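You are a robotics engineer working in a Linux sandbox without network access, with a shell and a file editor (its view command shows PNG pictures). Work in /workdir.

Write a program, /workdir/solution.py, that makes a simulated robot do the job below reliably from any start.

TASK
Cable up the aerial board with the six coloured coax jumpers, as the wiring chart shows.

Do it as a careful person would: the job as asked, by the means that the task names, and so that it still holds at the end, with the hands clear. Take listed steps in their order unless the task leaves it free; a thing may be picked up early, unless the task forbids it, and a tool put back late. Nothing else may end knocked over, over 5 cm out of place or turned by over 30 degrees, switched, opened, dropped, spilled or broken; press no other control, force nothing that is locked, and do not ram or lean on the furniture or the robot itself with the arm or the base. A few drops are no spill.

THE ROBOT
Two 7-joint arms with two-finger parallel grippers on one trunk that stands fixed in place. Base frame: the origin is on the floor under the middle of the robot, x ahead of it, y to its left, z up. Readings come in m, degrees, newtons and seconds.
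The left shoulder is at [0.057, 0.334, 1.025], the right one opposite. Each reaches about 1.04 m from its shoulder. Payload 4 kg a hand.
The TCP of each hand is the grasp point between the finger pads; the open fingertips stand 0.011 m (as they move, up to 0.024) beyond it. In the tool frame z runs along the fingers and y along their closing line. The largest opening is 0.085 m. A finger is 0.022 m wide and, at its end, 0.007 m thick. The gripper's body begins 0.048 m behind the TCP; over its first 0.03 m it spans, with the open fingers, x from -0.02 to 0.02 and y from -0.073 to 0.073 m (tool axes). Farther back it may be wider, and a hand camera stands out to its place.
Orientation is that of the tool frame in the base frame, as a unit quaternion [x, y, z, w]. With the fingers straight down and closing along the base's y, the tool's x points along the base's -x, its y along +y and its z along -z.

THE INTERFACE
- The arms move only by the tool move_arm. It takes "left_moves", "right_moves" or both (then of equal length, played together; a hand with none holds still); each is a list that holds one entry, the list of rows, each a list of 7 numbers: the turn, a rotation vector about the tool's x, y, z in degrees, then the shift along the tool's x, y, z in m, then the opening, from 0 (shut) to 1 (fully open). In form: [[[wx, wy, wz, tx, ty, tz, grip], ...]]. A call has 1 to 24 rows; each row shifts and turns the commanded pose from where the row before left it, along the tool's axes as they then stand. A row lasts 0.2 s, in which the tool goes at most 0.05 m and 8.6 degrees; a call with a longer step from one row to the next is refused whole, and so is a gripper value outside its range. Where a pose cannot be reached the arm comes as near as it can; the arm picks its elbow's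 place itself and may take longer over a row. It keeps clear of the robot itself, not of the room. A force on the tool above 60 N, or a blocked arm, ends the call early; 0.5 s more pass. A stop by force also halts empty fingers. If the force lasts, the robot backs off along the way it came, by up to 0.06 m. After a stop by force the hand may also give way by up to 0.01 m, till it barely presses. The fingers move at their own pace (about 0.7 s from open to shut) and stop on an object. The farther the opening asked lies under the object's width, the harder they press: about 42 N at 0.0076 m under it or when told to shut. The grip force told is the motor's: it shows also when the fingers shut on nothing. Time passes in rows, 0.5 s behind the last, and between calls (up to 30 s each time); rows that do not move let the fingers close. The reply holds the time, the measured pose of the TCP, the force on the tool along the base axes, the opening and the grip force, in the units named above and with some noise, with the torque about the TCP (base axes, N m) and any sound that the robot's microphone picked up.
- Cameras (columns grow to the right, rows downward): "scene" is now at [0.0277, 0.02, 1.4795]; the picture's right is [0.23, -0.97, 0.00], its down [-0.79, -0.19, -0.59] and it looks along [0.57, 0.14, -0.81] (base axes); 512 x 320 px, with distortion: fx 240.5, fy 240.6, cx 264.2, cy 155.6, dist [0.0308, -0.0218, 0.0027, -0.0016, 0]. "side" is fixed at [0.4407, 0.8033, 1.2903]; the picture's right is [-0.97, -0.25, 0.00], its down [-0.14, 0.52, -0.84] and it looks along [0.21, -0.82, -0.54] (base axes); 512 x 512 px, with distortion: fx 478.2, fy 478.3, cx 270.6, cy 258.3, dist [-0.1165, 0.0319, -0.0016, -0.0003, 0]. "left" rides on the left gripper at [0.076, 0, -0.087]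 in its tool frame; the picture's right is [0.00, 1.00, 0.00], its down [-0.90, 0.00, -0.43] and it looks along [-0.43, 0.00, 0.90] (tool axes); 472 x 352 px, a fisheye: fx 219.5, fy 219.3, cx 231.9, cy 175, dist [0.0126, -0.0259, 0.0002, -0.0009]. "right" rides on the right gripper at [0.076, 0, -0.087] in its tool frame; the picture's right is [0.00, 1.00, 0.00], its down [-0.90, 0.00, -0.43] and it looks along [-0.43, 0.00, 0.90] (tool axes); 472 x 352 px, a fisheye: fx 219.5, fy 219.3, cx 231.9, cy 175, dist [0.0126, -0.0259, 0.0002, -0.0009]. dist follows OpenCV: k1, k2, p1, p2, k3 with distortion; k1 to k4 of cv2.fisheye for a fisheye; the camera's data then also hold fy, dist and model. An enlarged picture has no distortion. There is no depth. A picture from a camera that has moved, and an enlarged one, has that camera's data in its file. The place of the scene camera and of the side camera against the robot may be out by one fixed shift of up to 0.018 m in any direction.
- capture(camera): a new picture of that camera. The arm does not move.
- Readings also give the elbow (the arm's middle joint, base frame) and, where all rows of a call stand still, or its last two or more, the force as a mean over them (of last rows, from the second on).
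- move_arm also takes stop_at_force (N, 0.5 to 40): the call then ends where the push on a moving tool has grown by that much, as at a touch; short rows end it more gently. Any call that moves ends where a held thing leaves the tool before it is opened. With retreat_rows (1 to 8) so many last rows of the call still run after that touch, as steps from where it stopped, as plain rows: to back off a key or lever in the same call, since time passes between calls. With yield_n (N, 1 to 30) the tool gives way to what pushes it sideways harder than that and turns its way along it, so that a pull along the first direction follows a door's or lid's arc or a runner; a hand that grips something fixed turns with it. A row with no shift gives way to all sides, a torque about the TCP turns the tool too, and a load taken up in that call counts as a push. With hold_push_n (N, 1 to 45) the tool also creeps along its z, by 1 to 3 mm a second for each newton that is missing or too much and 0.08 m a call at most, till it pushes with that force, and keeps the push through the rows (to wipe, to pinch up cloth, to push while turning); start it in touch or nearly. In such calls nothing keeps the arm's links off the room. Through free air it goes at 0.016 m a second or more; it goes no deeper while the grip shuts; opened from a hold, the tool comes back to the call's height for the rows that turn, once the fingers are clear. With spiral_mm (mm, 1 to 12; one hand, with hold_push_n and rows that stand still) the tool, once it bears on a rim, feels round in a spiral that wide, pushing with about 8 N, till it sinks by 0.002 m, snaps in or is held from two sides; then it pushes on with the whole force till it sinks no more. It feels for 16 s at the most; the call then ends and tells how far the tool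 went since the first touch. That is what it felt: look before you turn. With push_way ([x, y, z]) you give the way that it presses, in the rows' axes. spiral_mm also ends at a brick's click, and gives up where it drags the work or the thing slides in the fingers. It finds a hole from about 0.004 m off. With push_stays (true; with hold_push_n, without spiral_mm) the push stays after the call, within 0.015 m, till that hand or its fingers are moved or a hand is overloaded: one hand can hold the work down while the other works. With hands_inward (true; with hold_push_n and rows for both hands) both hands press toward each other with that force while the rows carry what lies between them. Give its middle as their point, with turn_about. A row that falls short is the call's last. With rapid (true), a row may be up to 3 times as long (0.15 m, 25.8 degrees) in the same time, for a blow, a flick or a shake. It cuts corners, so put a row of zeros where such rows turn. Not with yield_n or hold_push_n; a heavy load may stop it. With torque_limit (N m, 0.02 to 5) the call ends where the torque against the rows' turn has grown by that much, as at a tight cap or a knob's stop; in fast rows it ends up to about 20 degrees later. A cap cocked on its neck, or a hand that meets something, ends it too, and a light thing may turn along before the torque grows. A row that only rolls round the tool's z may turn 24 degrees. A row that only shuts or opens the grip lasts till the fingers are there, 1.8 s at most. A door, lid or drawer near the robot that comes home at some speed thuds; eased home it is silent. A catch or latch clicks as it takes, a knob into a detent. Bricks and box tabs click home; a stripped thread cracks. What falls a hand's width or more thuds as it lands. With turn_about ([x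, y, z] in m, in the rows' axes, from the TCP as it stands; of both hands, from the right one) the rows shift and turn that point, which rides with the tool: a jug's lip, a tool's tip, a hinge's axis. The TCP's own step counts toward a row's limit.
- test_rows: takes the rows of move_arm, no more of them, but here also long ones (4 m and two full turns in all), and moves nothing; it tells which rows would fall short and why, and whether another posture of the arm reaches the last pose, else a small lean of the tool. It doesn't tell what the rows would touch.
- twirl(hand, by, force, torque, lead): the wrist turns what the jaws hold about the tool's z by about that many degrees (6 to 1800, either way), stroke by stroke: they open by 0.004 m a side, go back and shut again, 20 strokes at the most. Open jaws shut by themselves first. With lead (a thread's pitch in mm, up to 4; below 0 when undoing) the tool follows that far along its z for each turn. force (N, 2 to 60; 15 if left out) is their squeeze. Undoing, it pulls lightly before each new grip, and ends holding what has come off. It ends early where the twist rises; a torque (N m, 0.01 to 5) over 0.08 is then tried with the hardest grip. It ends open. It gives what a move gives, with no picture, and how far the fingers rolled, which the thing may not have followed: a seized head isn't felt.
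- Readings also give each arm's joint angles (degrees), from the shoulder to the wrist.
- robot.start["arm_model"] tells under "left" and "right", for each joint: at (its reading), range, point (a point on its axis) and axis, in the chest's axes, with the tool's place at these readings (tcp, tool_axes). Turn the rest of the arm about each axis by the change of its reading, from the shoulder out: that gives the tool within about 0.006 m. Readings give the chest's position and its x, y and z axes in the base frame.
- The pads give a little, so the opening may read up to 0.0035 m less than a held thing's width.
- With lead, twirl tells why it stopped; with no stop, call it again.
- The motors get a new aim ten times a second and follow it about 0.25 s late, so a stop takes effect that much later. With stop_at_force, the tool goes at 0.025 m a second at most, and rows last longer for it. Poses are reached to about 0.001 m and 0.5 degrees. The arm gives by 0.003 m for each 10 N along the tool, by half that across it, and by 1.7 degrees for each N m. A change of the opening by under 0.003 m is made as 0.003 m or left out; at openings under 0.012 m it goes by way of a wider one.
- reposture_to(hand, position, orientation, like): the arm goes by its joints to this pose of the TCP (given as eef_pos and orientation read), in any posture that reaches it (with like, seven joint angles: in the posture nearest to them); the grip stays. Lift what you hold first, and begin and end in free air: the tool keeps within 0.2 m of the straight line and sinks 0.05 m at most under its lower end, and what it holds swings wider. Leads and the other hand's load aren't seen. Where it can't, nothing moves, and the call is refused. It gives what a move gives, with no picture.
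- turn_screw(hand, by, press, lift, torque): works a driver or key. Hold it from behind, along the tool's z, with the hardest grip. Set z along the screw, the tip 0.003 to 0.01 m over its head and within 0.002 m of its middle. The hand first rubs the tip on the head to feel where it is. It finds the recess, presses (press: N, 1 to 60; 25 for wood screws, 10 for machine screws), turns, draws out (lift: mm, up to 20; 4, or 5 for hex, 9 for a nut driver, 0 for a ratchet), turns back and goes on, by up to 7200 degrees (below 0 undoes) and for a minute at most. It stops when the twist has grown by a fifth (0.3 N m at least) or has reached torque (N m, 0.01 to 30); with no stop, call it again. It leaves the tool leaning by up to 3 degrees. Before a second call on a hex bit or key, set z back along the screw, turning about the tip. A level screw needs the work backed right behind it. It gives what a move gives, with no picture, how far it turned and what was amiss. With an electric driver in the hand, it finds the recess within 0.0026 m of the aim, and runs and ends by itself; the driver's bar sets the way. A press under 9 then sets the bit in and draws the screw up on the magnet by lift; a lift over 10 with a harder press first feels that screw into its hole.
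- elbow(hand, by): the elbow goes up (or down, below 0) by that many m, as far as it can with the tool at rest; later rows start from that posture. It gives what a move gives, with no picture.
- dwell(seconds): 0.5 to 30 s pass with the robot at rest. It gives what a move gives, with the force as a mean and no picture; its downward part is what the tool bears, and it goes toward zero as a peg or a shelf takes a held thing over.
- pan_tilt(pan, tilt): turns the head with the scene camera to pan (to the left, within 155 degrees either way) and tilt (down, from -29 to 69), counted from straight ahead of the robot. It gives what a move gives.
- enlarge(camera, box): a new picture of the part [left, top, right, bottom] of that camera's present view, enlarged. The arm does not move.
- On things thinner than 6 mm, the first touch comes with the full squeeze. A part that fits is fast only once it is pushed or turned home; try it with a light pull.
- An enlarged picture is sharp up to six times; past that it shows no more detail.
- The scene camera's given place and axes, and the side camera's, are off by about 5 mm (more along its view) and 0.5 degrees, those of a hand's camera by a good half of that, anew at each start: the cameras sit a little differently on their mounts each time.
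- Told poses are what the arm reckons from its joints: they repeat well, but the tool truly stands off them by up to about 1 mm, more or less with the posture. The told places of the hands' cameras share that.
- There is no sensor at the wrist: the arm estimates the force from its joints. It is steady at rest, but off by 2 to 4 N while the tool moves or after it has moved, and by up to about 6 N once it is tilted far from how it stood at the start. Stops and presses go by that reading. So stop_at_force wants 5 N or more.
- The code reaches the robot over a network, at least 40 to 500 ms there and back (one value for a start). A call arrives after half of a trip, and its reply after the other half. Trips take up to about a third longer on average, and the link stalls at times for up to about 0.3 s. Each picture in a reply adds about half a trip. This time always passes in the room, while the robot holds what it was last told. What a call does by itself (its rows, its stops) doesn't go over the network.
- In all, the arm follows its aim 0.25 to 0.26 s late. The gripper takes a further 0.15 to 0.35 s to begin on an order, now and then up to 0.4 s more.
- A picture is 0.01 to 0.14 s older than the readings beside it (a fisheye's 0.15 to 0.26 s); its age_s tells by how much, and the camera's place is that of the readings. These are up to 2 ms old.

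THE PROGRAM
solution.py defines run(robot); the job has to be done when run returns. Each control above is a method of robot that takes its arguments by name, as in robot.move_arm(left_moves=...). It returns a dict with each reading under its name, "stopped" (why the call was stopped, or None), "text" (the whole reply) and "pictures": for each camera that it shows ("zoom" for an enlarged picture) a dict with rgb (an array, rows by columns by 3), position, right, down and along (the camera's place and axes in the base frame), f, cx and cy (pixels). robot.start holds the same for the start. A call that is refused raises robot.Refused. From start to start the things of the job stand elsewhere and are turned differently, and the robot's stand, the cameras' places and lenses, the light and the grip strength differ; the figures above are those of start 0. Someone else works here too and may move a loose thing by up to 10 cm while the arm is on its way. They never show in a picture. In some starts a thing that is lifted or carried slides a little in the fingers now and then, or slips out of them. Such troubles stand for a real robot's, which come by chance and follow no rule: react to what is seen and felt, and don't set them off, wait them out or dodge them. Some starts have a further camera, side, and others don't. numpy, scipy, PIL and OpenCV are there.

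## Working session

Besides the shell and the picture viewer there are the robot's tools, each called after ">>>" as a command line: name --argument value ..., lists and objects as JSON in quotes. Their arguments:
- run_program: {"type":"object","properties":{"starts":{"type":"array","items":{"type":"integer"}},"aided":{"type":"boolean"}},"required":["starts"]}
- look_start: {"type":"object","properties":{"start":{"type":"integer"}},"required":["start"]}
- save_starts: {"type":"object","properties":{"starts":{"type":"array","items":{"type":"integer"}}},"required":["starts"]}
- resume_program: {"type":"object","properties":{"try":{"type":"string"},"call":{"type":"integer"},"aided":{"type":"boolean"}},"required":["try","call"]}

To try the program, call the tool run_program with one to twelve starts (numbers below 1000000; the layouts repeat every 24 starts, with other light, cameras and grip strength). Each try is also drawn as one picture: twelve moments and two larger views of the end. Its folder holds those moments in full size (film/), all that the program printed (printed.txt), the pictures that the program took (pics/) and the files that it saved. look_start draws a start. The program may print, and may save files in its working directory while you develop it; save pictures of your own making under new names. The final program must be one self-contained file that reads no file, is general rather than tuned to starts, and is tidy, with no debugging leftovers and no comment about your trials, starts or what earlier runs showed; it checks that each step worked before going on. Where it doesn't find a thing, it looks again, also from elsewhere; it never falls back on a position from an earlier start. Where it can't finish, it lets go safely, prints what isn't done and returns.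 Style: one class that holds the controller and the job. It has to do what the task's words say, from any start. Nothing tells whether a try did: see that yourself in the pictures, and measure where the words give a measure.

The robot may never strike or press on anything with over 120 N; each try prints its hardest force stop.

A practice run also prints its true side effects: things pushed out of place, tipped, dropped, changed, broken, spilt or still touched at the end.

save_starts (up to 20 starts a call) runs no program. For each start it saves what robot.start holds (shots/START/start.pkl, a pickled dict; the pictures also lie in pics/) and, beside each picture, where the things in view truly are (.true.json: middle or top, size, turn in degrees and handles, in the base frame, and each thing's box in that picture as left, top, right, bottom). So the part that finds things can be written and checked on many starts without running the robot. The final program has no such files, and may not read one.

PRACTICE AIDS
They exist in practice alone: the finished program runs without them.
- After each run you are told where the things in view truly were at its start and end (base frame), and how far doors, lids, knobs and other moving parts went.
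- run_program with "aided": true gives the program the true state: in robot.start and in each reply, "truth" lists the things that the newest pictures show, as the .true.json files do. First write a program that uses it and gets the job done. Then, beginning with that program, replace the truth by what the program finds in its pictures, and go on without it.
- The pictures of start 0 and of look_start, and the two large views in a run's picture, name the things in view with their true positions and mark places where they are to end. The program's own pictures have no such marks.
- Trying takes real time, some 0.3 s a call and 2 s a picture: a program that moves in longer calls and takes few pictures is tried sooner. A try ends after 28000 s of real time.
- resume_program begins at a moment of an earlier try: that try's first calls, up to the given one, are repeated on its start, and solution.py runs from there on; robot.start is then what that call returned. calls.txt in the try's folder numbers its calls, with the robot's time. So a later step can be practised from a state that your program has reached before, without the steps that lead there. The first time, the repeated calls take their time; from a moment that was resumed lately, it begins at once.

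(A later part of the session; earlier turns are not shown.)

```bash
cd /workdir; cat src/c_vision.py
```

```text
# ---------------------------------------------------------------- pictures

def corrected(view, error):
    """A view with its camera put right by a shift and a turn in its own axes, and by its arm's joint errors."""
    position, axes = view.position + error[:3] @ view.axes, view.axes.T @ Rotation.from_rotvec(error[3:6]).as_matrix()
    if view.camera in SIDE:
        position, axes = true_pose(view.camera, view.joints, error[6:], position, axes)
    return Record(**{**vars(view), "position": position, "axes": axes.T})


def project(view, points):
    q = (points - view.position) @ view.axes.T
    return view.f * q[..., :2] / np.maximum(q[..., 2:], 1e-3) + view.centre


def in_picture(view, pixels, margin=0):
    return ((pixels >= margin) & (pixels <= np.array(view.rgb.shape[1::-1]) - 1 - margin)).all(-1)


def pixel_size(view, point):
    return float((point - view.position) @ view.axes[2]) / view.f


def sample(image, pixels):
    return cv2.remap(image, pixels.astype(np.float32), None, cv2.INTER_LINEAR, borderMode=cv2.BORDER_REPLICATE)


def smooth(image, sigma):
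    return cv2.GaussianBlur(image, (0, 0), max(sigma, 0.3))


def plane_grid(middle, first, second, half, step):
    """Points of a plane, in rows along `first` and columns along `second`."""
    a, b = (np.arange(-round(h / step), round(h / step) + 1) * step for h in np.broadcast_to(half, 2))
    return middle + a[:, None, None] * first + b[None, :, None] * second


def shifted(image, rows, columns):
    """The image read at an offset, zero beyond its edge."""
    shift = np.float32([[1, 0, -round(columns)], [0, 1, -round(rows)]])
    return cv2.warpAffine(image, shift, image.shape[1::-1], flags=cv2.INTER_NEAREST)


# ---------------------------------------------------------------- sockets

def mouth_response(view, middle, half, step):
    """How much each point of a level grid looks like the dark mouth of a socket."""
    grid = plane_grid(middle, level(0), level(90), half, step)
    pixels = project(view, grid)
    width = max(0.6 * MM, 1.2 * step)
    n = int((4.8 * MM + 3 * width) / step)
    r = np.hypot(*np.mgrid[-n:n + 1, -n:n + 1]) * step - 4.8 * MM
    ring = r * np.exp(-0.5 * (r / width) ** 2)
    ring /= np.where(ring > 0, ring[ring > 0].sum(), -ring[ring < 0].sum())
    gray = smooth(view.rgb.mean(2, dtype=np.float32), 0.4 * step / pixel_size(view, middle))
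    response = cv2.filter2D(np.log(sample(gray, pixels) + 20), -1, ring)
    return grid, response * in_picture(view, pixels, 6 * MM / pixel_size(view, middle)).astype(np.float32)


def match_board(views, guess, half, headings):
    """The board pose near a guess whose socket pattern fits the views best, and how well."""
    step = 1 * MM
    maps = [mouth_response(v, guess[:3], np.add(half, 0.18), step) for v in views]
    response = np.clip(np.max([m for _, m in maps], 0), 0, 0.6)
    response = smooth(cv2.dilate(response, np.ones((5, 5))), 1.5)
    grid = maps[0][0]
    near = (np.abs(grid - guess[:3])[..., :2] <= half).all(-1)
    best = (0.0, guess)
    for heading in guess[3] + np.asarray(headings):
        offsets = socket_places(np.array([0, 0, 0, heading]))[:, :2] / step
        fit = sum(shifted(response, *o) for o in offsets) * near
        at = np.unravel_index(fit.argmax(), fit.shape)
        if fit[at] > best[0]:
            best = (float(fit[at]), np.append(grid[at], heading))
    return best[1], best[0]


def spot_mouths(view, places, reach, least=0.2):
    """{index: pixel} for each socket mouth that shows within reach of its expected place."""
    step, found = 0.2 * MM, {}
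    for index, place in enumerate(places):
        if not in_picture(view, project(view, place)):
            continue
        grid, response = mouth_response(view, place, reach + 7 * MM, step)
        grid, response = grid[35:-35, 35:-35], response[35:-35, 35:-35]
        at = np.unravel_index(response.argmax(), response.shape)
        if response[at] > least and 0 < min(at) and max(at) < len(response) - 1:
            found[index] = project(view, grid[at])
    return found


def top_view(view, board, margin=0.0):
    """The modules' tops as a view shows them, set square to a board's pose, with the shading taken out."""
    middle = socket_places(board).mean(0) - 8 * MM * UP
    pixels = project(view, plane_grid(middle, level(board[3]), level(board[3] + 90), np.add((0.1, 0.18), margin), 2 * MM))
    gray = np.log(sample(smooth(view.rgb.mean(2, dtype=np.float32), MM / pixel_size(view, middle)), pixels) + 20)
    return np.tanh(4 * (gray - smooth(gray, 4))) * in_picture(view, pixels).astype(np.float32)


def match_top(view, top, board):
    """(likeness, pose) of the board whose top looks most like a remembered one, within 12 cm of a pose."""
    found = []
    for heading in board[3] + np.arange(-30, 30.5, 1.0):
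        likeness = cv2.matchTemplate(top_view(view, np.append(board[:3], heading), 0.12), top, cv2.TM_CCORR_NORMED)
        forth, aside = 2 * MM * np.array(np.unravel_index(likeness.argmax(), likeness.shape)) - 0.12
        found.append((likeness.max(), np.append(board[:3] + turn(UP, heading) @ [forth, aside, 0], heading)))
    return max(found, key=lambda match: match[0])


# ---------------------------------------------------------------- plugs

def plug_outline(middle, axis, eye, held=False):
    """Edges of plugs (n, 3) as seen from eye: points (n, k, 3) and their normals across the sight line.

    Between the fingers (held) the flanks of the thick part are left out.
    """
    sight = unit(middle - eye)
    side = unit(np.cross(axis, sight))
    front = np.cross(axis, side)
    away = (axis * sight).sum(-1, keepdims=True)
    open_ = np.maximum(np.sqrt(1 - np.minimum(away ** 2, 1)), 0.3)
    onward = np.cross(sight, side)
    axis, side, front, onward = (v[:, None] for v in (axis, side, front, onward))
    points, normals = [], []

    def flanks(s, radius):
        for sign in (1, -1):
            point = (s + 0 * away)[..., None] * axis + sign * (radius + 0 * s + 0 * away)[..., None] * side
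            points.append(point)
            normals.append(sign * side + 0 * point)

    def arc(s, radius, degrees, end=0, rounding=0.0):
        """The near half of a ring or, at an end face (+1 tip, -1 tail), the half that is outline."""
        phi = np.radians(degrees)[None, :, None]
        half = np.where(end * away < 0, -1, 1)[..., None]
        normal = unit((end or 1) * np.cos(phi) * onward + np.abs(away)[..., None] * np.sin(phi) * side)
        ring = half * np.cos(phi) * front + np.sin(phi) * side
        points.append((s - end * rounding) * axis + (radius - rounding) * ring + rounding * normal)
        normals.append(normal)

    def clear_of_body(start, stop, radius, count):
        hidden = np.sqrt(BODY_R ** 2 - radius ** 2) * np.abs(away) / open_ + 0.8
        first = np.minimum(hidden / abs(stop - start), 0.8)
        return start + (stop - start) * (first + (1 - first) * np.linspace(0, 1, count))

    flanks(clear_of_body(COLLAR_END, PIN_END - 1.2, PIN_R, 5), PIN_R)
    s = clear_of_body(BODY_START, SLEEVE_START + 0.8, SLEEVE_R, 5)
    flanks(s, np.interp(s, [SLEEVE_START, BODY_START], [SLEEVE_END_R, SLEEVE_R]))
    if not held:
        flanks(np.linspace(BODY_START + 1.5, COLLAR_END - 1.2, 12), BODY_R)
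    arc(PIN_END, PIN_R, np.linspace(-55, 55, 7), 1, 1.0)
    arc(COLLAR_END, BODY_R, np.array([-66, -54, 54, 66]), 1, 0.5)
    arc(BODY_END, BODY_R, np.linspace(-60, 60, 9))
    arc(BODY_START, BODY_R, np.array([-68, -58, -48, 48, 58, 68]), -1, 1.0)
    arc(BODY_START + 1.2, BODY_R, np.linspace(-45, 45, 5))
    arc(SLEEVE_START, SLEEVE_END_R, np.linspace(-70, 70, 5))
    return middle[:, None] + np.concatenate(points, 1) * MM, np.concatenate(normals, 1)


def plug_skin(middle, axis, eye):
    """Points (n, k, 3) on the near side of the coloured part of plugs, and of the metal part."""
    side = unit(np.cross(axis, middle - eye))
    front = np.cross(axis, side)

    def spots(rings):
        s, r, phi = np.array([(s, r, p) for s, r, degrees in rings for p in np.radians(degrees)]).T[..., None]
        return middle[:, None] + MM * (s * axis[:, None] + r * (np.cos(phi) * front[:, None]
                                                                + np.sin(phi) * side[:, None]))
    body = [(s, BODY_R, (-60, -20, 20, 60)) for s in (-9.5, -7, -4.5, -2, 0.5, 3)]
    return spots(body), spots([(10, BODY_R, (-25, 0, 25)), (19, PIN_R, (-25, 0, 25))])


def colour_maps(rgb, colour):
    """Per pixel, from 0 to 1: how like the jumper's colour it is, and how like bare metal."""
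    r, g, b = np.log(rgb.astype(np.float32) + 12).transpose(2, 0, 1)
    bright = np.maximum(np.maximum(r, g), b)
    grey = np.clip((0.5 - (bright - np.minimum(np.minimum(r, g), b))) / 0.25, 0, 1)
    like = {
        "red": (r - np.maximum(g, b) - 0.35) / 0.3,
        "green": np.minimum(g - r - 0.15, g - b - 0.05) / 0.2,
        "blue": np.minimum(b - r - 0.3, b - g - 0.1) / 0.2,
        "yellow": np.minimum(g - b - 0.4, np.minimum(0.6 - (r - g), r - g + 0.2)) / 0.25,
        "grey": grey,
        "black": np.minimum(grey, (4.7 - bright) / 0.4),
        "white": np.minimum(grey, (bright - 4.3) / 0.4),
    }[colour]
    return np.clip(like, 0, 1), grey


def contrast(step):
    """Saturates the size of a step in log colour."""
    return step / (step + 0.2)


def plug_fit(edges, rough, coloured, metal):
    """One figure from a plug's samples: flanks and cross edges both show, the body is plain and coloured."""
    flanks, arcs, rough, coloured, metal = (
        sum(x) / len(x) for x in (edges[:-ARC_POINTS], edges[-ARC_POINTS:], rough, coloured, metal))
    return (np.sqrt(np.maximum(flanks * arcs, 0)) - 0.6 * rough + 0.1 * metal) * (0.3 + 0.7 * coloured)


def agreement(scores):
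    """One rating from those of several views: a poor one counts for more than a good one."""
    return 1 / np.mean(1 / np.maximum(scores, 0.01), 0)


def plug_scorer(view, colour, near, blur, held=False):
    """A function that rates plug poses (n, 3), (n, 3) against a view, blurred by so many metres."""
    blur = max(blur, 0.6 * pixel_size(view, near))
    soft = smooth(view.rgb.astype(np.float32), 0.8 * blur / pixel_size(view, near))
    logs = np.log(soft + 25)
    coloured, metal = colour_maps(soft, colour)

    def step(pixels, by):
        return np.linalg.norm(sample(logs, pixels + by) - sample(logs, pixels - by), axis=-1)

    def score(middle, axis):
        points, normals = plug_outline(middle, axis, view.position, held)
        pixels = project(view, points)
        out = project(view, points + blur * normals) - pixels
        edges = contrast(np.maximum(step(pixels, out) - step(pixels, out[..., ::-1] * [1, -1]), 0))
        body, tip = (project(view, p) for p in plug_skin(middle, axis, view.position))
        rough = contrast(step((body[:, 4:] + body[:, :-4]) / 2, (body[:, 4:] - body[:, :-4]) / 2))
        return plug_fit(edges.T, rough.T, sample(coloured, body).T, sample(metal, tip).T)
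    return score


def plug_candidates(view, colour, middle, first, second, half, axes, count):
    """The likeliest plug poses with their middles on a plane and their axes out of a list."""
    step, rim = 1 * MM, 36
    grid = plane_grid(middle, first, second, np.add(half, rim * step), step)
    pixels = project(view, grid)
    soft = sample(smooth(view.rgb.astype(np.float32), 0.7 * step / pixel_size(view, middle)), pixels)
    coloured, metal = colour_maps(soft, colour)
    slopes = [cv2.Sobel(np.log(soft + 25), -1, dx, dy, scale=0.25) for dx, dy in ((0, 1), (1, 0))]
    steps = np.array([np.linalg.norm(np.cos(t) * slopes[0] + np.sin(t) * slopes[1], axis=-1)
                      for t in np.arange(8) * np.pi / 8], np.float32) * in_picture(view, pixels)
    edges = contrast(np.maximum(steps - np.roll(steps, 4, 0), 0))
    wide = [(cv2.dilate(e, np.ones((3, 3))) + e) / 2 for e in edges]
    to_plane = np.linalg.inv(np.column_stack([first, second, unit(middle - view.position)]))[:2] / step
    rows, columns = (n - 2 * rim for n in grid.shape[:2])

    def read(image, point):
        i, j = np.clip(np.round(to_plane @ (point - middle)) + rim, 0, 2 * rim).astype(int)
        return image[i:i + rows, j:j + columns]

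    middles = np.tile(middle, (len(axes), 1))
    scores = []
    for points, normals, body, tip in zip(*plug_outline(middles, axes, view.position),
                                          *plug_skin(middles, axes, view.position)):
        along = np.cross(normals, middle - view.position) @ to_plane.T
        kinds = np.round(np.arctan2(-along[:, 0], along[:, 1]) * 8 / np.pi).astype(int) % 8
        scores.append(plug_fit([read(wide[k], p) for k, p in zip(kinds, points)],
                               [read(edges[(kinds[0] + 4) % 8], p) for p in body],
                               [read(coloured, p) for p in body], [read(metal, p) for p in tip]))
    scores, found = np.array(scores), []
    for _ in range(count):
        k, i, j = np.unravel_index(scores.argmax(), scores.shape)
        found.append(Record(middle=grid[i + rim, j + rim], axis=axes[k], score=float(scores[k, i, j])))
        scores[axes @ axes[k] > 0.5, max(i - 6, 0):i + 7, max(j - 6, 0):j + 7] = -1
    return found


def fit_plug(views, colour, plug, shifts, turns, held=False, blurs=(0.8, 0.4, 0.2)):
    """Refines a plug's pose against views by the cross-entropy method.

    shifts (m) and turns (rad) are the vectors along which the pose is uncertain, one spread long.
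    """
    shifts, turns = np.reshape(shifts, (-1, 3)), np.reshape(turns, (-1, 3))
    size = len(shifts) + len(turns)
    noise = np.random.default_rng(0).standard_normal((4, 240, size))

    def pose(x):
        return plug.middle + x[:, :len(shifts)] @ shifts, unit(plug.axis + np.cross(x[:, len(shifts):] @ turns, plug.axis))

    mean, spread = np.zeros(size), np.eye(size)
    for blur in blurs:
        scorers = [plug_scorer(v, colour, plug.middle, blur * MM, held) for v in views]
        for draws in noise:
            x = mean + draws @ np.linalg.cholesky(spread).T
            scores = sum(s(*pose(x)) for s in scorers) / len(views)
            best = x[np.argsort(0.002 * (x ** 2).sum(1) - scores)[:30]]
            spread = 0.75 * (best - mean).T @ (best - mean) / len(best) + 0.25 * spread + 1e-9 * np.eye(size)
            mean = best.mean(0)
    middle, axis = pose(mean[None])
    scores = [plug_scorer(v, colour, plug.middle, 0.5 * MM, held)(middle, axis)[0] for v in views]
    return Record(middle=middle[0], axis=axis[0], score=float(agreement(scores)), scores=scores)


def find_hanging(views, colour, expected, half):
    """The likeliest plug that hangs round a point. Each view makes guesses, and all views judge them."""
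    colour = SHADED.get(colour, colour)
    slants = np.tan(np.radians(list(itertools.product(np.arange(-40, 41, 8), [-25, 0, 25]))))
    slides = np.array(list(itertools.product(np.arange(-half, half, 1.5 * MM), np.linspace(-0.4, 0.4, 7))))
    scorers = [plug_scorer(view, colour, expected, 1.2 * MM) for view in views]
    plugs = []
    for view, count in zip(views, (4, 2)):
        sight = unit(expected - view.position)
        first, second = across(sight)
        axes = unit(slants @ [first, np.cross(first, UP)] - UP)
        guesses = [guess for depth in np.linspace(-0.6, 0.6, 1 + int(half / 0.025)) * half for guess in
                   plug_candidates(view, colour, expected + depth * sight, first, second, half, axes, 6)]
        for guess in guesses:
            guess.middle = view.position + unit(guess.middle - view.position) * np.linalg.norm(expected - view.position)
        guesses = distinct(guesses, 0.004)[:8]
        for guess in guesses:
            ray = unit(guess.middle - view.position)
            middles, axes = guess.middle + slides[:, :1] * ray, unit(guess.axis + slides[:, 1:] * ray)
            scores = agreement([scorer(middles, axes) for scorer in scorers]) - np.linalg.norm(middles - expected, axis=1)
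            guess.middle, guess.axis = middles[scores.argmax()], axes[scores.argmax()]
            guess.score += scores.max()
        plugs += [fit_plug(views, colour, guess, 1.5 * MM * np.eye(3), 0.1 * np.array(across(guess.axis)), blurs=(0.8, 0.5))
                  for guess in distinct(guesses, 0.003)[:count]]
    return max(plugs, key=lambda plug: plug.score - np.linalg.norm(plug.middle - expected))


def follow_plug(view, colour, plug):
    """A hanging plug's pose, brought up to date across the line of sight."""
    sight = unit(plug.middle - view.position)
    return fit_plug([view], SHADED.get(colour, colour), plug, 3 * MM * np.array(across(sight)), 0.05 * sight,
                    blurs=(1.2, 0.6))


def shows_empty(view, colour, mouth):
    """Whether a socket's mouth shows plainly, and no plug of a colour shows on it."""
    plug = Record(middle=mouth + SEATED * UP, axis=-UP)
    return bool(spot_mouths(view, [mouth], 0.004, 0.48)) and follow_plug(view, colour, plug).score < 0.15


def fit_held(view, colour, plug, axes):
    """Refines the pose of a plug that lies between the fingers of a tool with these axes."""
    x, y, z = axes.T
    plug = fit_plug([view], SHADED.get(colour, colour), plug, [3 * MM * x, 0.4 * MM * y, 3 * MM * z],
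                    [0.1 * y, 0.01 * np.cross(y, plug.axis)], True, (1.2, 0.6, 0.3, 0.15))
    plug.middle += HELD_DEPTH * unit(plug.middle - view.position)
    plug.axis = turn(y, -HELD_SLANT) @ plug.axis
    return plug


def distinct(plugs, apart=0.012):
    """Plugs, the clearest first, without those that repeat a clearer one."""
    kept = []
    for plug in sorted(plugs, key=lambda p: -p.score):
        if all(np.linalg.norm(plug.middle - other.middle) > apart for other in kept):
            kept.append(plug)
    return kept
```

```bash
cd /workdir; cat src/d_arm.py; cat dev/wrap.py; cat dev/build.sh; cat dev/L
```

```text
# ---------------------------------------------------------------- arms

def shoulder(hand):
    return np.array([0.06, 0.335 * SIDE[hand], 1.025])


def stretch(hand, position, axes):
    """The distance from shoulder to wrist for tool poses."""
    return np.linalg.norm(position - HAND * axes[..., 2] - shoulder(hand), axis=-1)


def joint_senses(hand):
    return np.array([-SIDE[hand], 1, SIDE[hand], 1, SIDE[hand], 1, SIDE[hand]])


def tool_pose(hand, joints):
    q = joints * joint_senses(hand)
    upper = Rotation.from_euler("ZYZ", q[:3], degrees=True).as_matrix()
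    fore = upper @ turn([0, 1, 0], q[3])
    axes = fore @ Rotation.from_euler("ZYZ", q[4:], degrees=True).as_matrix() @ HALF_TURN
    return shoulder(hand) + UPPER_ARM * upper[:, 2] + FOREARM * fore[:, 2] + HAND * axes[:, 2], axes


def true_pose(hand, joints, joint_errors, position, axes):
    """Where something that rides on a tool truly is, if the arm's joint readings are out by so much (rad)."""
    told, true = tool_pose(hand, joints), tool_pose(hand, joints + np.degrees(joint_errors))
    spin = true[1] @ told[1].T
    return true[0] + spin @ (position - told[0]), spin @ axes


def postures(hand, position, axes):
    """(discomfort, joint angles) of the arm's postures for a tool pose, the most comfortable first."""
    span = position - HAND * axes[:, 2] - shoulder(hand)
    reach = np.linalg.norm(span)
    if not 0.28 < reach < 0.731:
        return []
    out = span / reach
    along = (UPPER_ARM ** 2 - FOREARM ** 2 + reach ** 2) / (2 * reach)
    sideways = unit(np.cross(UP, out))
    swivel = np.radians(np.arange(-21.0, 61, 4))
    bend = np.cos(swivel)[:, None] * np.cross(out, sideways) + SIDE[hand] * np.sin(swivel)[:, None] * sideways
    elbow = along * out + np.sqrt(UPPER_ARM ** 2 - along ** 2) * bend
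    hinge = unit(np.cross(elbow, span - elbow))
    upper, fore = (np.stack([np.cross(hinge, z), hinge, z], -1) for z in (unit(elbow), unit(span - elbow)))
    first = Rotation.from_matrix(upper).as_euler("ZYZ", degrees=True)
    first = np.where(np.abs(first[:, :1]) > 100, first * [1, -1, 1] + [180, 0, 180], first)
    last = Rotation.from_matrix(fore.transpose(0, 2, 1) @ (axes * [-1, -1, 1])).as_euler("ZYZ", degrees=True)
    joints = np.column_stack([first, np.full(len(swivel), angle(elbow[0], span - elbow[0])), last])
    joints = (joints * joint_senses(hand) + 180) % 360 - 180
    room = ([175, 126, 175, 145, 175, 117, 175] - np.abs(joints)).min(1)
    cost = (((swivel - 0.15) / 0.7) ** 2 + (np.maximum(35 - joints[:, 5], 0) / 20) ** 2
            + (np.maximum(35 - room, 0) / 20) ** 2 + (joints[:, 6] / 250) ** 2)
    return [(float(cost[k]), joints[k]) for k in np.argsort(cost) if room[k] > 8]


def gripper_points(gap):
    """Points on the outside of the gripper, its fittings and the wrist, in the tool frame."""
    h = gap / 2 / MM
    rings = [(11, h, 24), (11, h + 7, 24), (11, h + 9, 12), (13, h + 17, 3), (14, h + 26, -13), (19, h + 42, -28),
             (20, 70, -50), (30, 70, -78), (38, 38, -110), (40, 40, -160), (42, 42, -220)]
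    points = [(i * x, j * y, z) for x, y, z in rings for i in (-1, 0, 1) for j in (-1, 1)]
    points += [(i * x, 0, z) for x, _, z in rings[6:] for i in (-1, 1)]
    points += itertools.product((62, 80, 98), (-17, 17), (-82, -122))
    points += itertools.product([-57], (-16, 16), (-76, -120))
    points += itertools.product((62, 92), (-46, 0, 46), (-148, -172))
    return np.array(points) * MM


def without_fingers(view, position, axes, gap):
    """A hand camera's view with its own fingers painted over in a colour that no jumper has."""
    rgb, points = view.rgb.copy(), gripper_points(gap)[:36]
    for side in (1, -1):
        finger = np.vstack([points[side * points[:, 1] > 0], [[x, side * gap / 2, -0.015] for x in (-0.011, 0.011)]])
        outline = cv2.convexHull(project(view, position + finger @ axes.T).astype(np.int32))
        cv2.fillConvexPoly(rgb, outline, (110, 20, 110))
    return Record(**{**vars(view), "rgb": rgb})


def box(middle, heading, half):
    return Record(middle=np.asarray(middle, float), axes=turn(UP, heading), half=np.asarray(half, float))


def gripper_boxes(position, axes):
    """Boxes round a shut gripper, its fittings and the wrist."""
    parts = [(0, 0, 14, 32, 26), (0, -55, 30, 70, 30), (0, -150, 42, 42, 75),
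             (80, -102, 18, 17, 20), (-45, -98, 12, 16, 22), (77, -160, 15, 46, 12)]
    return [Record(middle=position + axes @ [x, 0, z] * MM, axes=axes, half=np.array(half) * MM) for x, z, *half in parts]


def clearance(points, boxes):
    """The least distance from sets of points (..., k, 3) to boxes; below zero inside one."""
    least = np.full(points.shape[:-2], np.inf)
    for b in boxes:
        d = np.abs((points - b.middle) @ b.axes) - b.half
        least = np.minimum(least, (np.linalg.norm(np.maximum(d, 0), axis=-1) + np.minimum(d.max(-1), 0)).min(-1))
    return least


def aloft(hand, position, axes, height):
    """The pose straight above another one, leaning outward as far as the arm's reach asks."""
    position = np.append(position[:2], max(height, position[2]))
    hinge = np.cross(position - shoulder(hand), UP)
    for lean in range(0, 70, 3):
        leaned = turn(hinge, lean) @ axes
        if stretch(hand, position, leaned) < 0.70:
            break
    return position, leaned


def pose_for(middle, axes, grip=GRIP_MIDDLE):
    """The tool pose that puts a point of the tool frame at a place."""
    return middle - axes @ grip, axes


def backed(pose, distance):
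    return pose[0] - distance * pose[1][:, 2], pose[1]


def aligned(axes, inner, outer):
    """The least turn of the tool that points a direction of its frame along one of the base frame."""
    return turn(np.cross(axes @ inner, outer), angle(axes @ inner, outer)) @ axes


def hanging_grasps(plug, heading):
    """Ways to take a hanging plug in the grip for plugging: tool positions, tool axes, and how awkward each is."""
    yaw, bank, lean = (a.reshape(-1, 1) for a in np.meshgrid(
        np.arange(-40, 41, 20), np.arange(-30, 31, 10), np.arange(24, 76, 3)))
    turns = np.hstack([heading + yaw, bank, -lean])
    axes = Rotation.from_euler("ZXY", turns, degrees=True).as_matrix() @ leaning(0, 0)
    x, y, z = np.degrees(plug.axis @ axes).T
    awkward = (((np.degrees(np.arctan2(x, z)) - 45) / 4) ** 2 + (y / 12) ** 2
               + (yaw[:, 0] / 20) ** 2 + (bank[:, 0] / 20) ** 2 + ((lean[:, 0] - 45) / np.where(lean[:, 0] < 45, 4, 25)) ** 2)
    return plug.middle - axes @ GRIP_MIDDLE, axes, awkward


def lying_grasps(plug):
    """Ways to pinch a lying plug: tool positions, tool axes, openings, widths held, and how awkward each way is.

    The hand may lean along the plug, roll round it and stand askew to it. The lowest corner of the
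    shut fingers comes level with the plug's underside, and the pads bear on the middle of its body
    or, as a last resort, on the cable just behind it. It is best to have the camera on the side of the tip.
    """
    lean, roll, skew, flip, tail = (a.reshape(-1, 1) for a in np.meshgrid(
        *(np.radians(np.linspace(-most, most, count)) for most, count in ((45, 11), (15, 7), (24, 7))), [1, -1], [0, 1]))
    along = Rotation.from_rotvec(skew * UP).apply(plug.axis)
    flat = unit(np.cross(UP, along))
    closing = flat * np.cos(roll) + np.cross(along, flat) * np.sin(roll)
    down = np.cross(closing, along)
    z = along * np.sin(lean) + down * np.cos(lean)
    axes = np.stack([flip * np.cross(closing, z), flip * closing, z], -1)
    radius, slope, sense = BODY_R * MM, np.tan(np.abs(lean)) + 1e-6, np.where(lean < 0, -1, 1)
    bearing = np.minimum(radius / slope, 0.022 / np.cos(lean) - radius * slope) - radius * slope
    corner = (plug.middle - np.where(tail, 0.033, 0.002) * plug.axis
              + down * (radius - 0.014 * np.abs(np.sin(roll))) - along * sense * bearing / 2)
    position = corner + 0.011 * sense * np.cross(z, closing) - PAD_END * z
    width = np.where(tail, CABLE_WIDTH, PLUG_WIDTH)
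    opening = width + 0.022 * np.abs(np.tan(skew)) + 0.008
    awkward = (np.degrees(roll) / 7) ** 2 + (np.degrees(skew) / 14) ** 2 + ((np.degrees(lean) - 12) / 35) ** 2
    return position, axes, opening[:, 0], width[:, 0], (awkward * (1 + 2 * tail) + 9 * tail + flip + 1)[:, 0]


def plug_boxes(plug):
    """Boxes round a lying plug's pin, its body and the start of its cable."""
    return [box(plug.middle + s * MM * plug.axis, heading_of(plug.axis), np.array([length, radius, 0.75 * radius]) * MM)
            for s, length, radius in ((17, 5, PIN_R), (0, COLLAR_END, BODY_R), (-30, 17, SLEEVE_END_R + 0.5))]


# ======================================================== dev wrapper
import pickle, os, glob, traceback, time
np.set_printoptions(precision=4,suppress=True,linewidth=200)
class Proxy:
    def __init__(s,r): s._r=r; s.n=0; s.start=r.start; s.Refused=r.Refused; s.truth=r.start.get('truth'); s.clock=r.start.get('clock',0)
    def __getattr__(s,k):
        f=getattr(s._r,k)
        def g(**kw):
            try: rep=f(**kw)
            except s.Refused as e:
                vlog('   reposture refused',k,str(e)[:200],np.round(kw.get('position',0),3),np.round(kw.get('like',0))); raise
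            s.n+=1
            if rep.get('truth') is not None: s.truth=rep['truth']
            s.clock=rep.get('clock',s.clock)
            if k in('move_arm','reposture_to','dwell'):
                extra=rep['text'].split('head pan, tilt')[-1].split('\n',1)[1:] 
                head=rep['text'].split('clock')[0].strip()
                if (extra and extra[0].strip()) or rep['stopped']: log('  !',k,rep['stopped'],'|',head[:200],'|',extra)
                if k=='reposture_to': vlog('   reposture',kw['hand'],np.round(kw['position'],3),np.round(kw.get('like',0)),np.round(rep[kw['hand']+'_joint angles']))
                if k=='move_arm':
                    for h in SIDE:
                        if h+'_moves' in kw: vlog('   move',h,len(kw[h+'_moves'][0]),rep[h+'_eef_pos'],np.round(rep[h+'_joint angles']),rep[h+'_force'],rep[h+'_finger_gap'])
            return rep
        return g
P=None; C=None; LOG=open('log.txt','w'); NV=[0]
def vlog(*a): print('%d %.0f'%(P.n,P.clock),*a,file=LOG,flush=True)
def log(*a): vlog(*a)
import builtins
class Enough(Exception): pass
NT=[0]; MAXT=7
def say(*a): vlog(*a); builtins.print(*a)
def print(*a,**k):
    if k or 'Not done' in a[0]: return builtins.print(*a,**k)
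    say('TROUBLE call',P.n,*a); NT[0]+=1
    try:
        v=C.raw_look('scene',np.array([0.68,0.03,0.9]),0.9); cv2.imwrite('t_%04d.jpg'%P.n,v.rgb[:,:,::-1]); log('  truth',true_plugs())
    except Exception: pass
    if NT[0]>=MAXT: raise Enough()
def dump(name,obj): pickle.dump(obj,open(name,'wb'))
def true_plugs(): return [(np.array(t['centre']),t.get('tilt')) for t in (P.truth or []) if t['name']==f'{C.colour} coax plug']
def versus(m,hand=None):
    T=true_plugs()
    if not T: return ''
    c,t=min(T,key=lambda x:np.linalg.norm(x[0]-m))
    if hand: return 'terr %s tilt %s'%(np.round(C.pose(hand)[1].T@(m-c)*1000,1),t)
    return 'err %s tilt %s'%(np.round((m-c)*1000,1),t)
def overlay(view,plug,tag,held=False):
    im=view.rgb[:,:,::-1].copy()
    if plug is not None:
        Q,N=plug_outline(plug.middle[None],plug.axis[None],view.position,held)
        for u in project(view,Q[0]): cv2.circle(im,(int(u[0]*16),int(u[1]*16)),16,(255,0,255),-1,cv2.LINE_AA,4)
    cv2.imwrite('o_%04d_%s_%s.jpg'%(P.n,C.colour,tag),im)
def wrap(name,before=None,after=None):
    f=getattr(Cabler,name)
    def g(self,*a,**k):
        if before: before(self,*a,**k)
        r=f(self,*a,**k)
        if after: after(self,r,*a,**k)
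        return r
    setattr(Cabler,name,g)
def keep_view(s,r,camera,point,width):
    s_last[0]=r; dump('v_%04d.pkl'%P.n,dict(view=vars(r),camera=camera,point=point,colour=s.colour,truth=true_plugs(),pose={h:s.pose(h) for h in SIDE},held={h:s.held[h] and vars(s.held[h]) for h in SIDE}))
s_last=[None]
def state(s):
    dump('s_%04d.pkl'%P.n,({k:v for k,v in vars(s).items() if k!='robot'},P.n)); log('== step',s.colour,{h:v and v.firm for h,v in s.held.items()},len(s.seated))
wrap('look',after=keep_view)
wrap('next_step',before=state)
for nm in ('pick_up','take_hanging','hand_over','carry_to_board','plug_in','unplug','inspect','let_go'):
    if hasattr(Cabler,nm): wrap(nm,before=lambda s,*a,nm=nm,**k: log(nm,*a))
wrap('adjust',after=lambda s,r,*a: log('board',s.board,{k:np.round(v*1000,1) for k,v in s.errors.items()}))
wrap('survey',after=lambda s,r,*a: log('fixtures',[(b.middle,round(heading_of(b.axes[:,0])),b.half) for b in s.tray]))
_mt=match_top
def match_top(view,top,board):
    r=_mt(view,top,board); log('  top %.2f'%r[0],np.round(r[1]-board,3)); return r
wrap('plan_take',after=lambda s,r,*a: vlog('   plan_take %.1f'%r.cost,'lean %.0f'%angle(r.pose[1][:,2],-UP),'head %.0f'%heading_of(r.pose[1][:,2])))
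def a_lying(s,r,view,*a):
    for p in distinct(r): log('  lying',p.middle,round(heading_of(p.axis)),round(p.score,2),versus(p.middle))
    if view.rgb.shape[0]>400: overlay(view,distinct(r)[0] if r else None,'lying')
wrap('lying_plugs',after=a_lying)
wrap('plan_grasp',after=lambda s,g,*a,**k: log('  grasp',g.hand,round(g.cost,1),g.pose[0],'z',g.pose[1][:,2],'y',g.pose[1][:,1],'x',g.pose[1][:,0],'D %.3f'%stretch(g.hand,*g.pose),'open %.0f %.0f'%(g.opening*1000,g.width*1000)))
wrap('take',after=lambda s,r,hand,*a: log('  took',hand,s.now[hand+'_finger_gap'],np.round(s.held[hand].middle*1000,1)))
_fh=find_hanging
def find_hanging(views,*a):
    t=time.process_time(); p=_fh(views,*a)
    for k,v in enumerate(views): overlay(v,p,'hang%d'%k)
    log('  hanging',p.middle,p.axis,round(angle(p.axis,-UP)),np.round(p.scores,2),versus(p.middle),'%.1fs'%(time.process_time()-t)); return p
_fp=follow_plug
def follow_plug(view,colour,plug):
    p=_fp(view,colour,plug); log('  follow',np.round((p.middle-plug.middle)*1000,1),'%.2f'%p.score,versus(p.middle,view.camera)); return p
def a_hang(s,p,*a):
    if p is None: log('  hanging None',true_plugs())
wrap('hanging_plug',after=a_hang)
_fit=fit_plug; LASTFIT=[None]
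def fit_plug(*a,**k):
    LASTFIT[0]=_fit(*a,**k); return LASTFIT[0]
def a_grip(s,r,hand):
    p=s.held_plug(hand); h=s.held[hand]; overlay(s_last[0],p,'held',True)
    log('  held',hand,np.round(h.middle*1000,1),'ang %.1f'%(np.degrees(np.arctan2(h.axis[0],h.axis[2]))),h.firm,'score %.2f'%LASTFIT[0].score,'tilt %.0f'%angle(p.axis,-UP),versus(p.middle,hand))
wrap('check_grip',after=a_grip)
MOUTH=[None]
def b_press(s,hand,mouth):
    MOUTH[0]=mouth; log('  probe',hand,'mouth',np.round((mouth-min(socket_places(s.board),key=lambda p:np.linalg.norm(p-mouth)))[:2]*1000,1),s.now[hand+'_force'])
def a_nudge(s,r,hand,way):
    if MOUTH[0] is None: return
    d=s.held_plug(hand).middle-MOUTH[0]-SEATED*UP; a=level(s.heading(hand))
    log('   nudge',np.round(way*1000,1),'h %.1f'%(d[2]*1000),s.now[hand+'_force'],'off %.1f %.1f'%(d@a*1000,d@np.cross(UP,a)*1000),s.now.get('heard') or '')
def a_press(s,r,*a): MOUTH[0]=None; log('  pressed',r)
wrap('press',before=b_press,after=a_press); wrap('nudge',after=a_nudge)
def a_survey(s,r,*a):
    v=s.look('scene',np.array([0.98,s.board[1],0.87]),0.75); os.rename('v_%04d.pkl'%P.n,'chart.pkl')
wrap('survey',after=a_survey)
def a_plug(s,r,hand,name):
    v=s.look('scene',s.socket(name)*[0,0,1]+[*socket_places(s.board).mean(0)[:2],0.04],0.45); cv2.imwrite('p_%04d.jpg'%P.n,v.rgb[:,:,::-1])
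    log('  seated',name,hand,'BA',s.socket(name),'true',min(true_plugs(),key=lambda t:np.linalg.norm(t[0]-s.socket(name)),default=None))
wrap('plug_in',after=a_plug)
def run(robot):
    global P,C
    P=Proxy(robot)
    if 'arm_model' in robot.start and robot.start['clock']==0: C=Cabler(P)
    else:
        d,n=pickle.load(open(RESUME,'rb')); C=Cabler.__new__(Cabler); vars(C).update(d); C.robot=P; P.n=n
        if 'clock' in robot.start: C.now=robot.start
        Cabler.survey=lambda *a: None
    try: HOOK(C) if HOOK else C.run()
    except Enough: pass
    except Exception: say(traceback.format_exc()[-900:])
    say('end: calls',P.n,'clock',P.clock,'seated',len(C.seated))
#!/bin/bash
# usage: build.sh [final | resume-state-file]
cd /workdir
cat src/[a-e]_*.py > solution.py
if [ "$1" != final ]; then
  cat dev/wrap.py >> solution.py
  echo "RESUME='/workdir/$1'; HOOK=None" >> solution.py
  [ -n "$2" ] && cat "$2" >> solution.py
fi
python -m py_compile solution.py && wc -l solution.py
#!/bin/bash
# L run from to [width]
awk -v a=${2:-0} -v b=${3:-99999} '$1>=a && $1<=b' /workdir/runs/$1/log.txt | grep -v "   move\|reposture\|lying\|plan_take\|nudge\|probe\|heard: snap" | cut -c1-${4:-150}
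```

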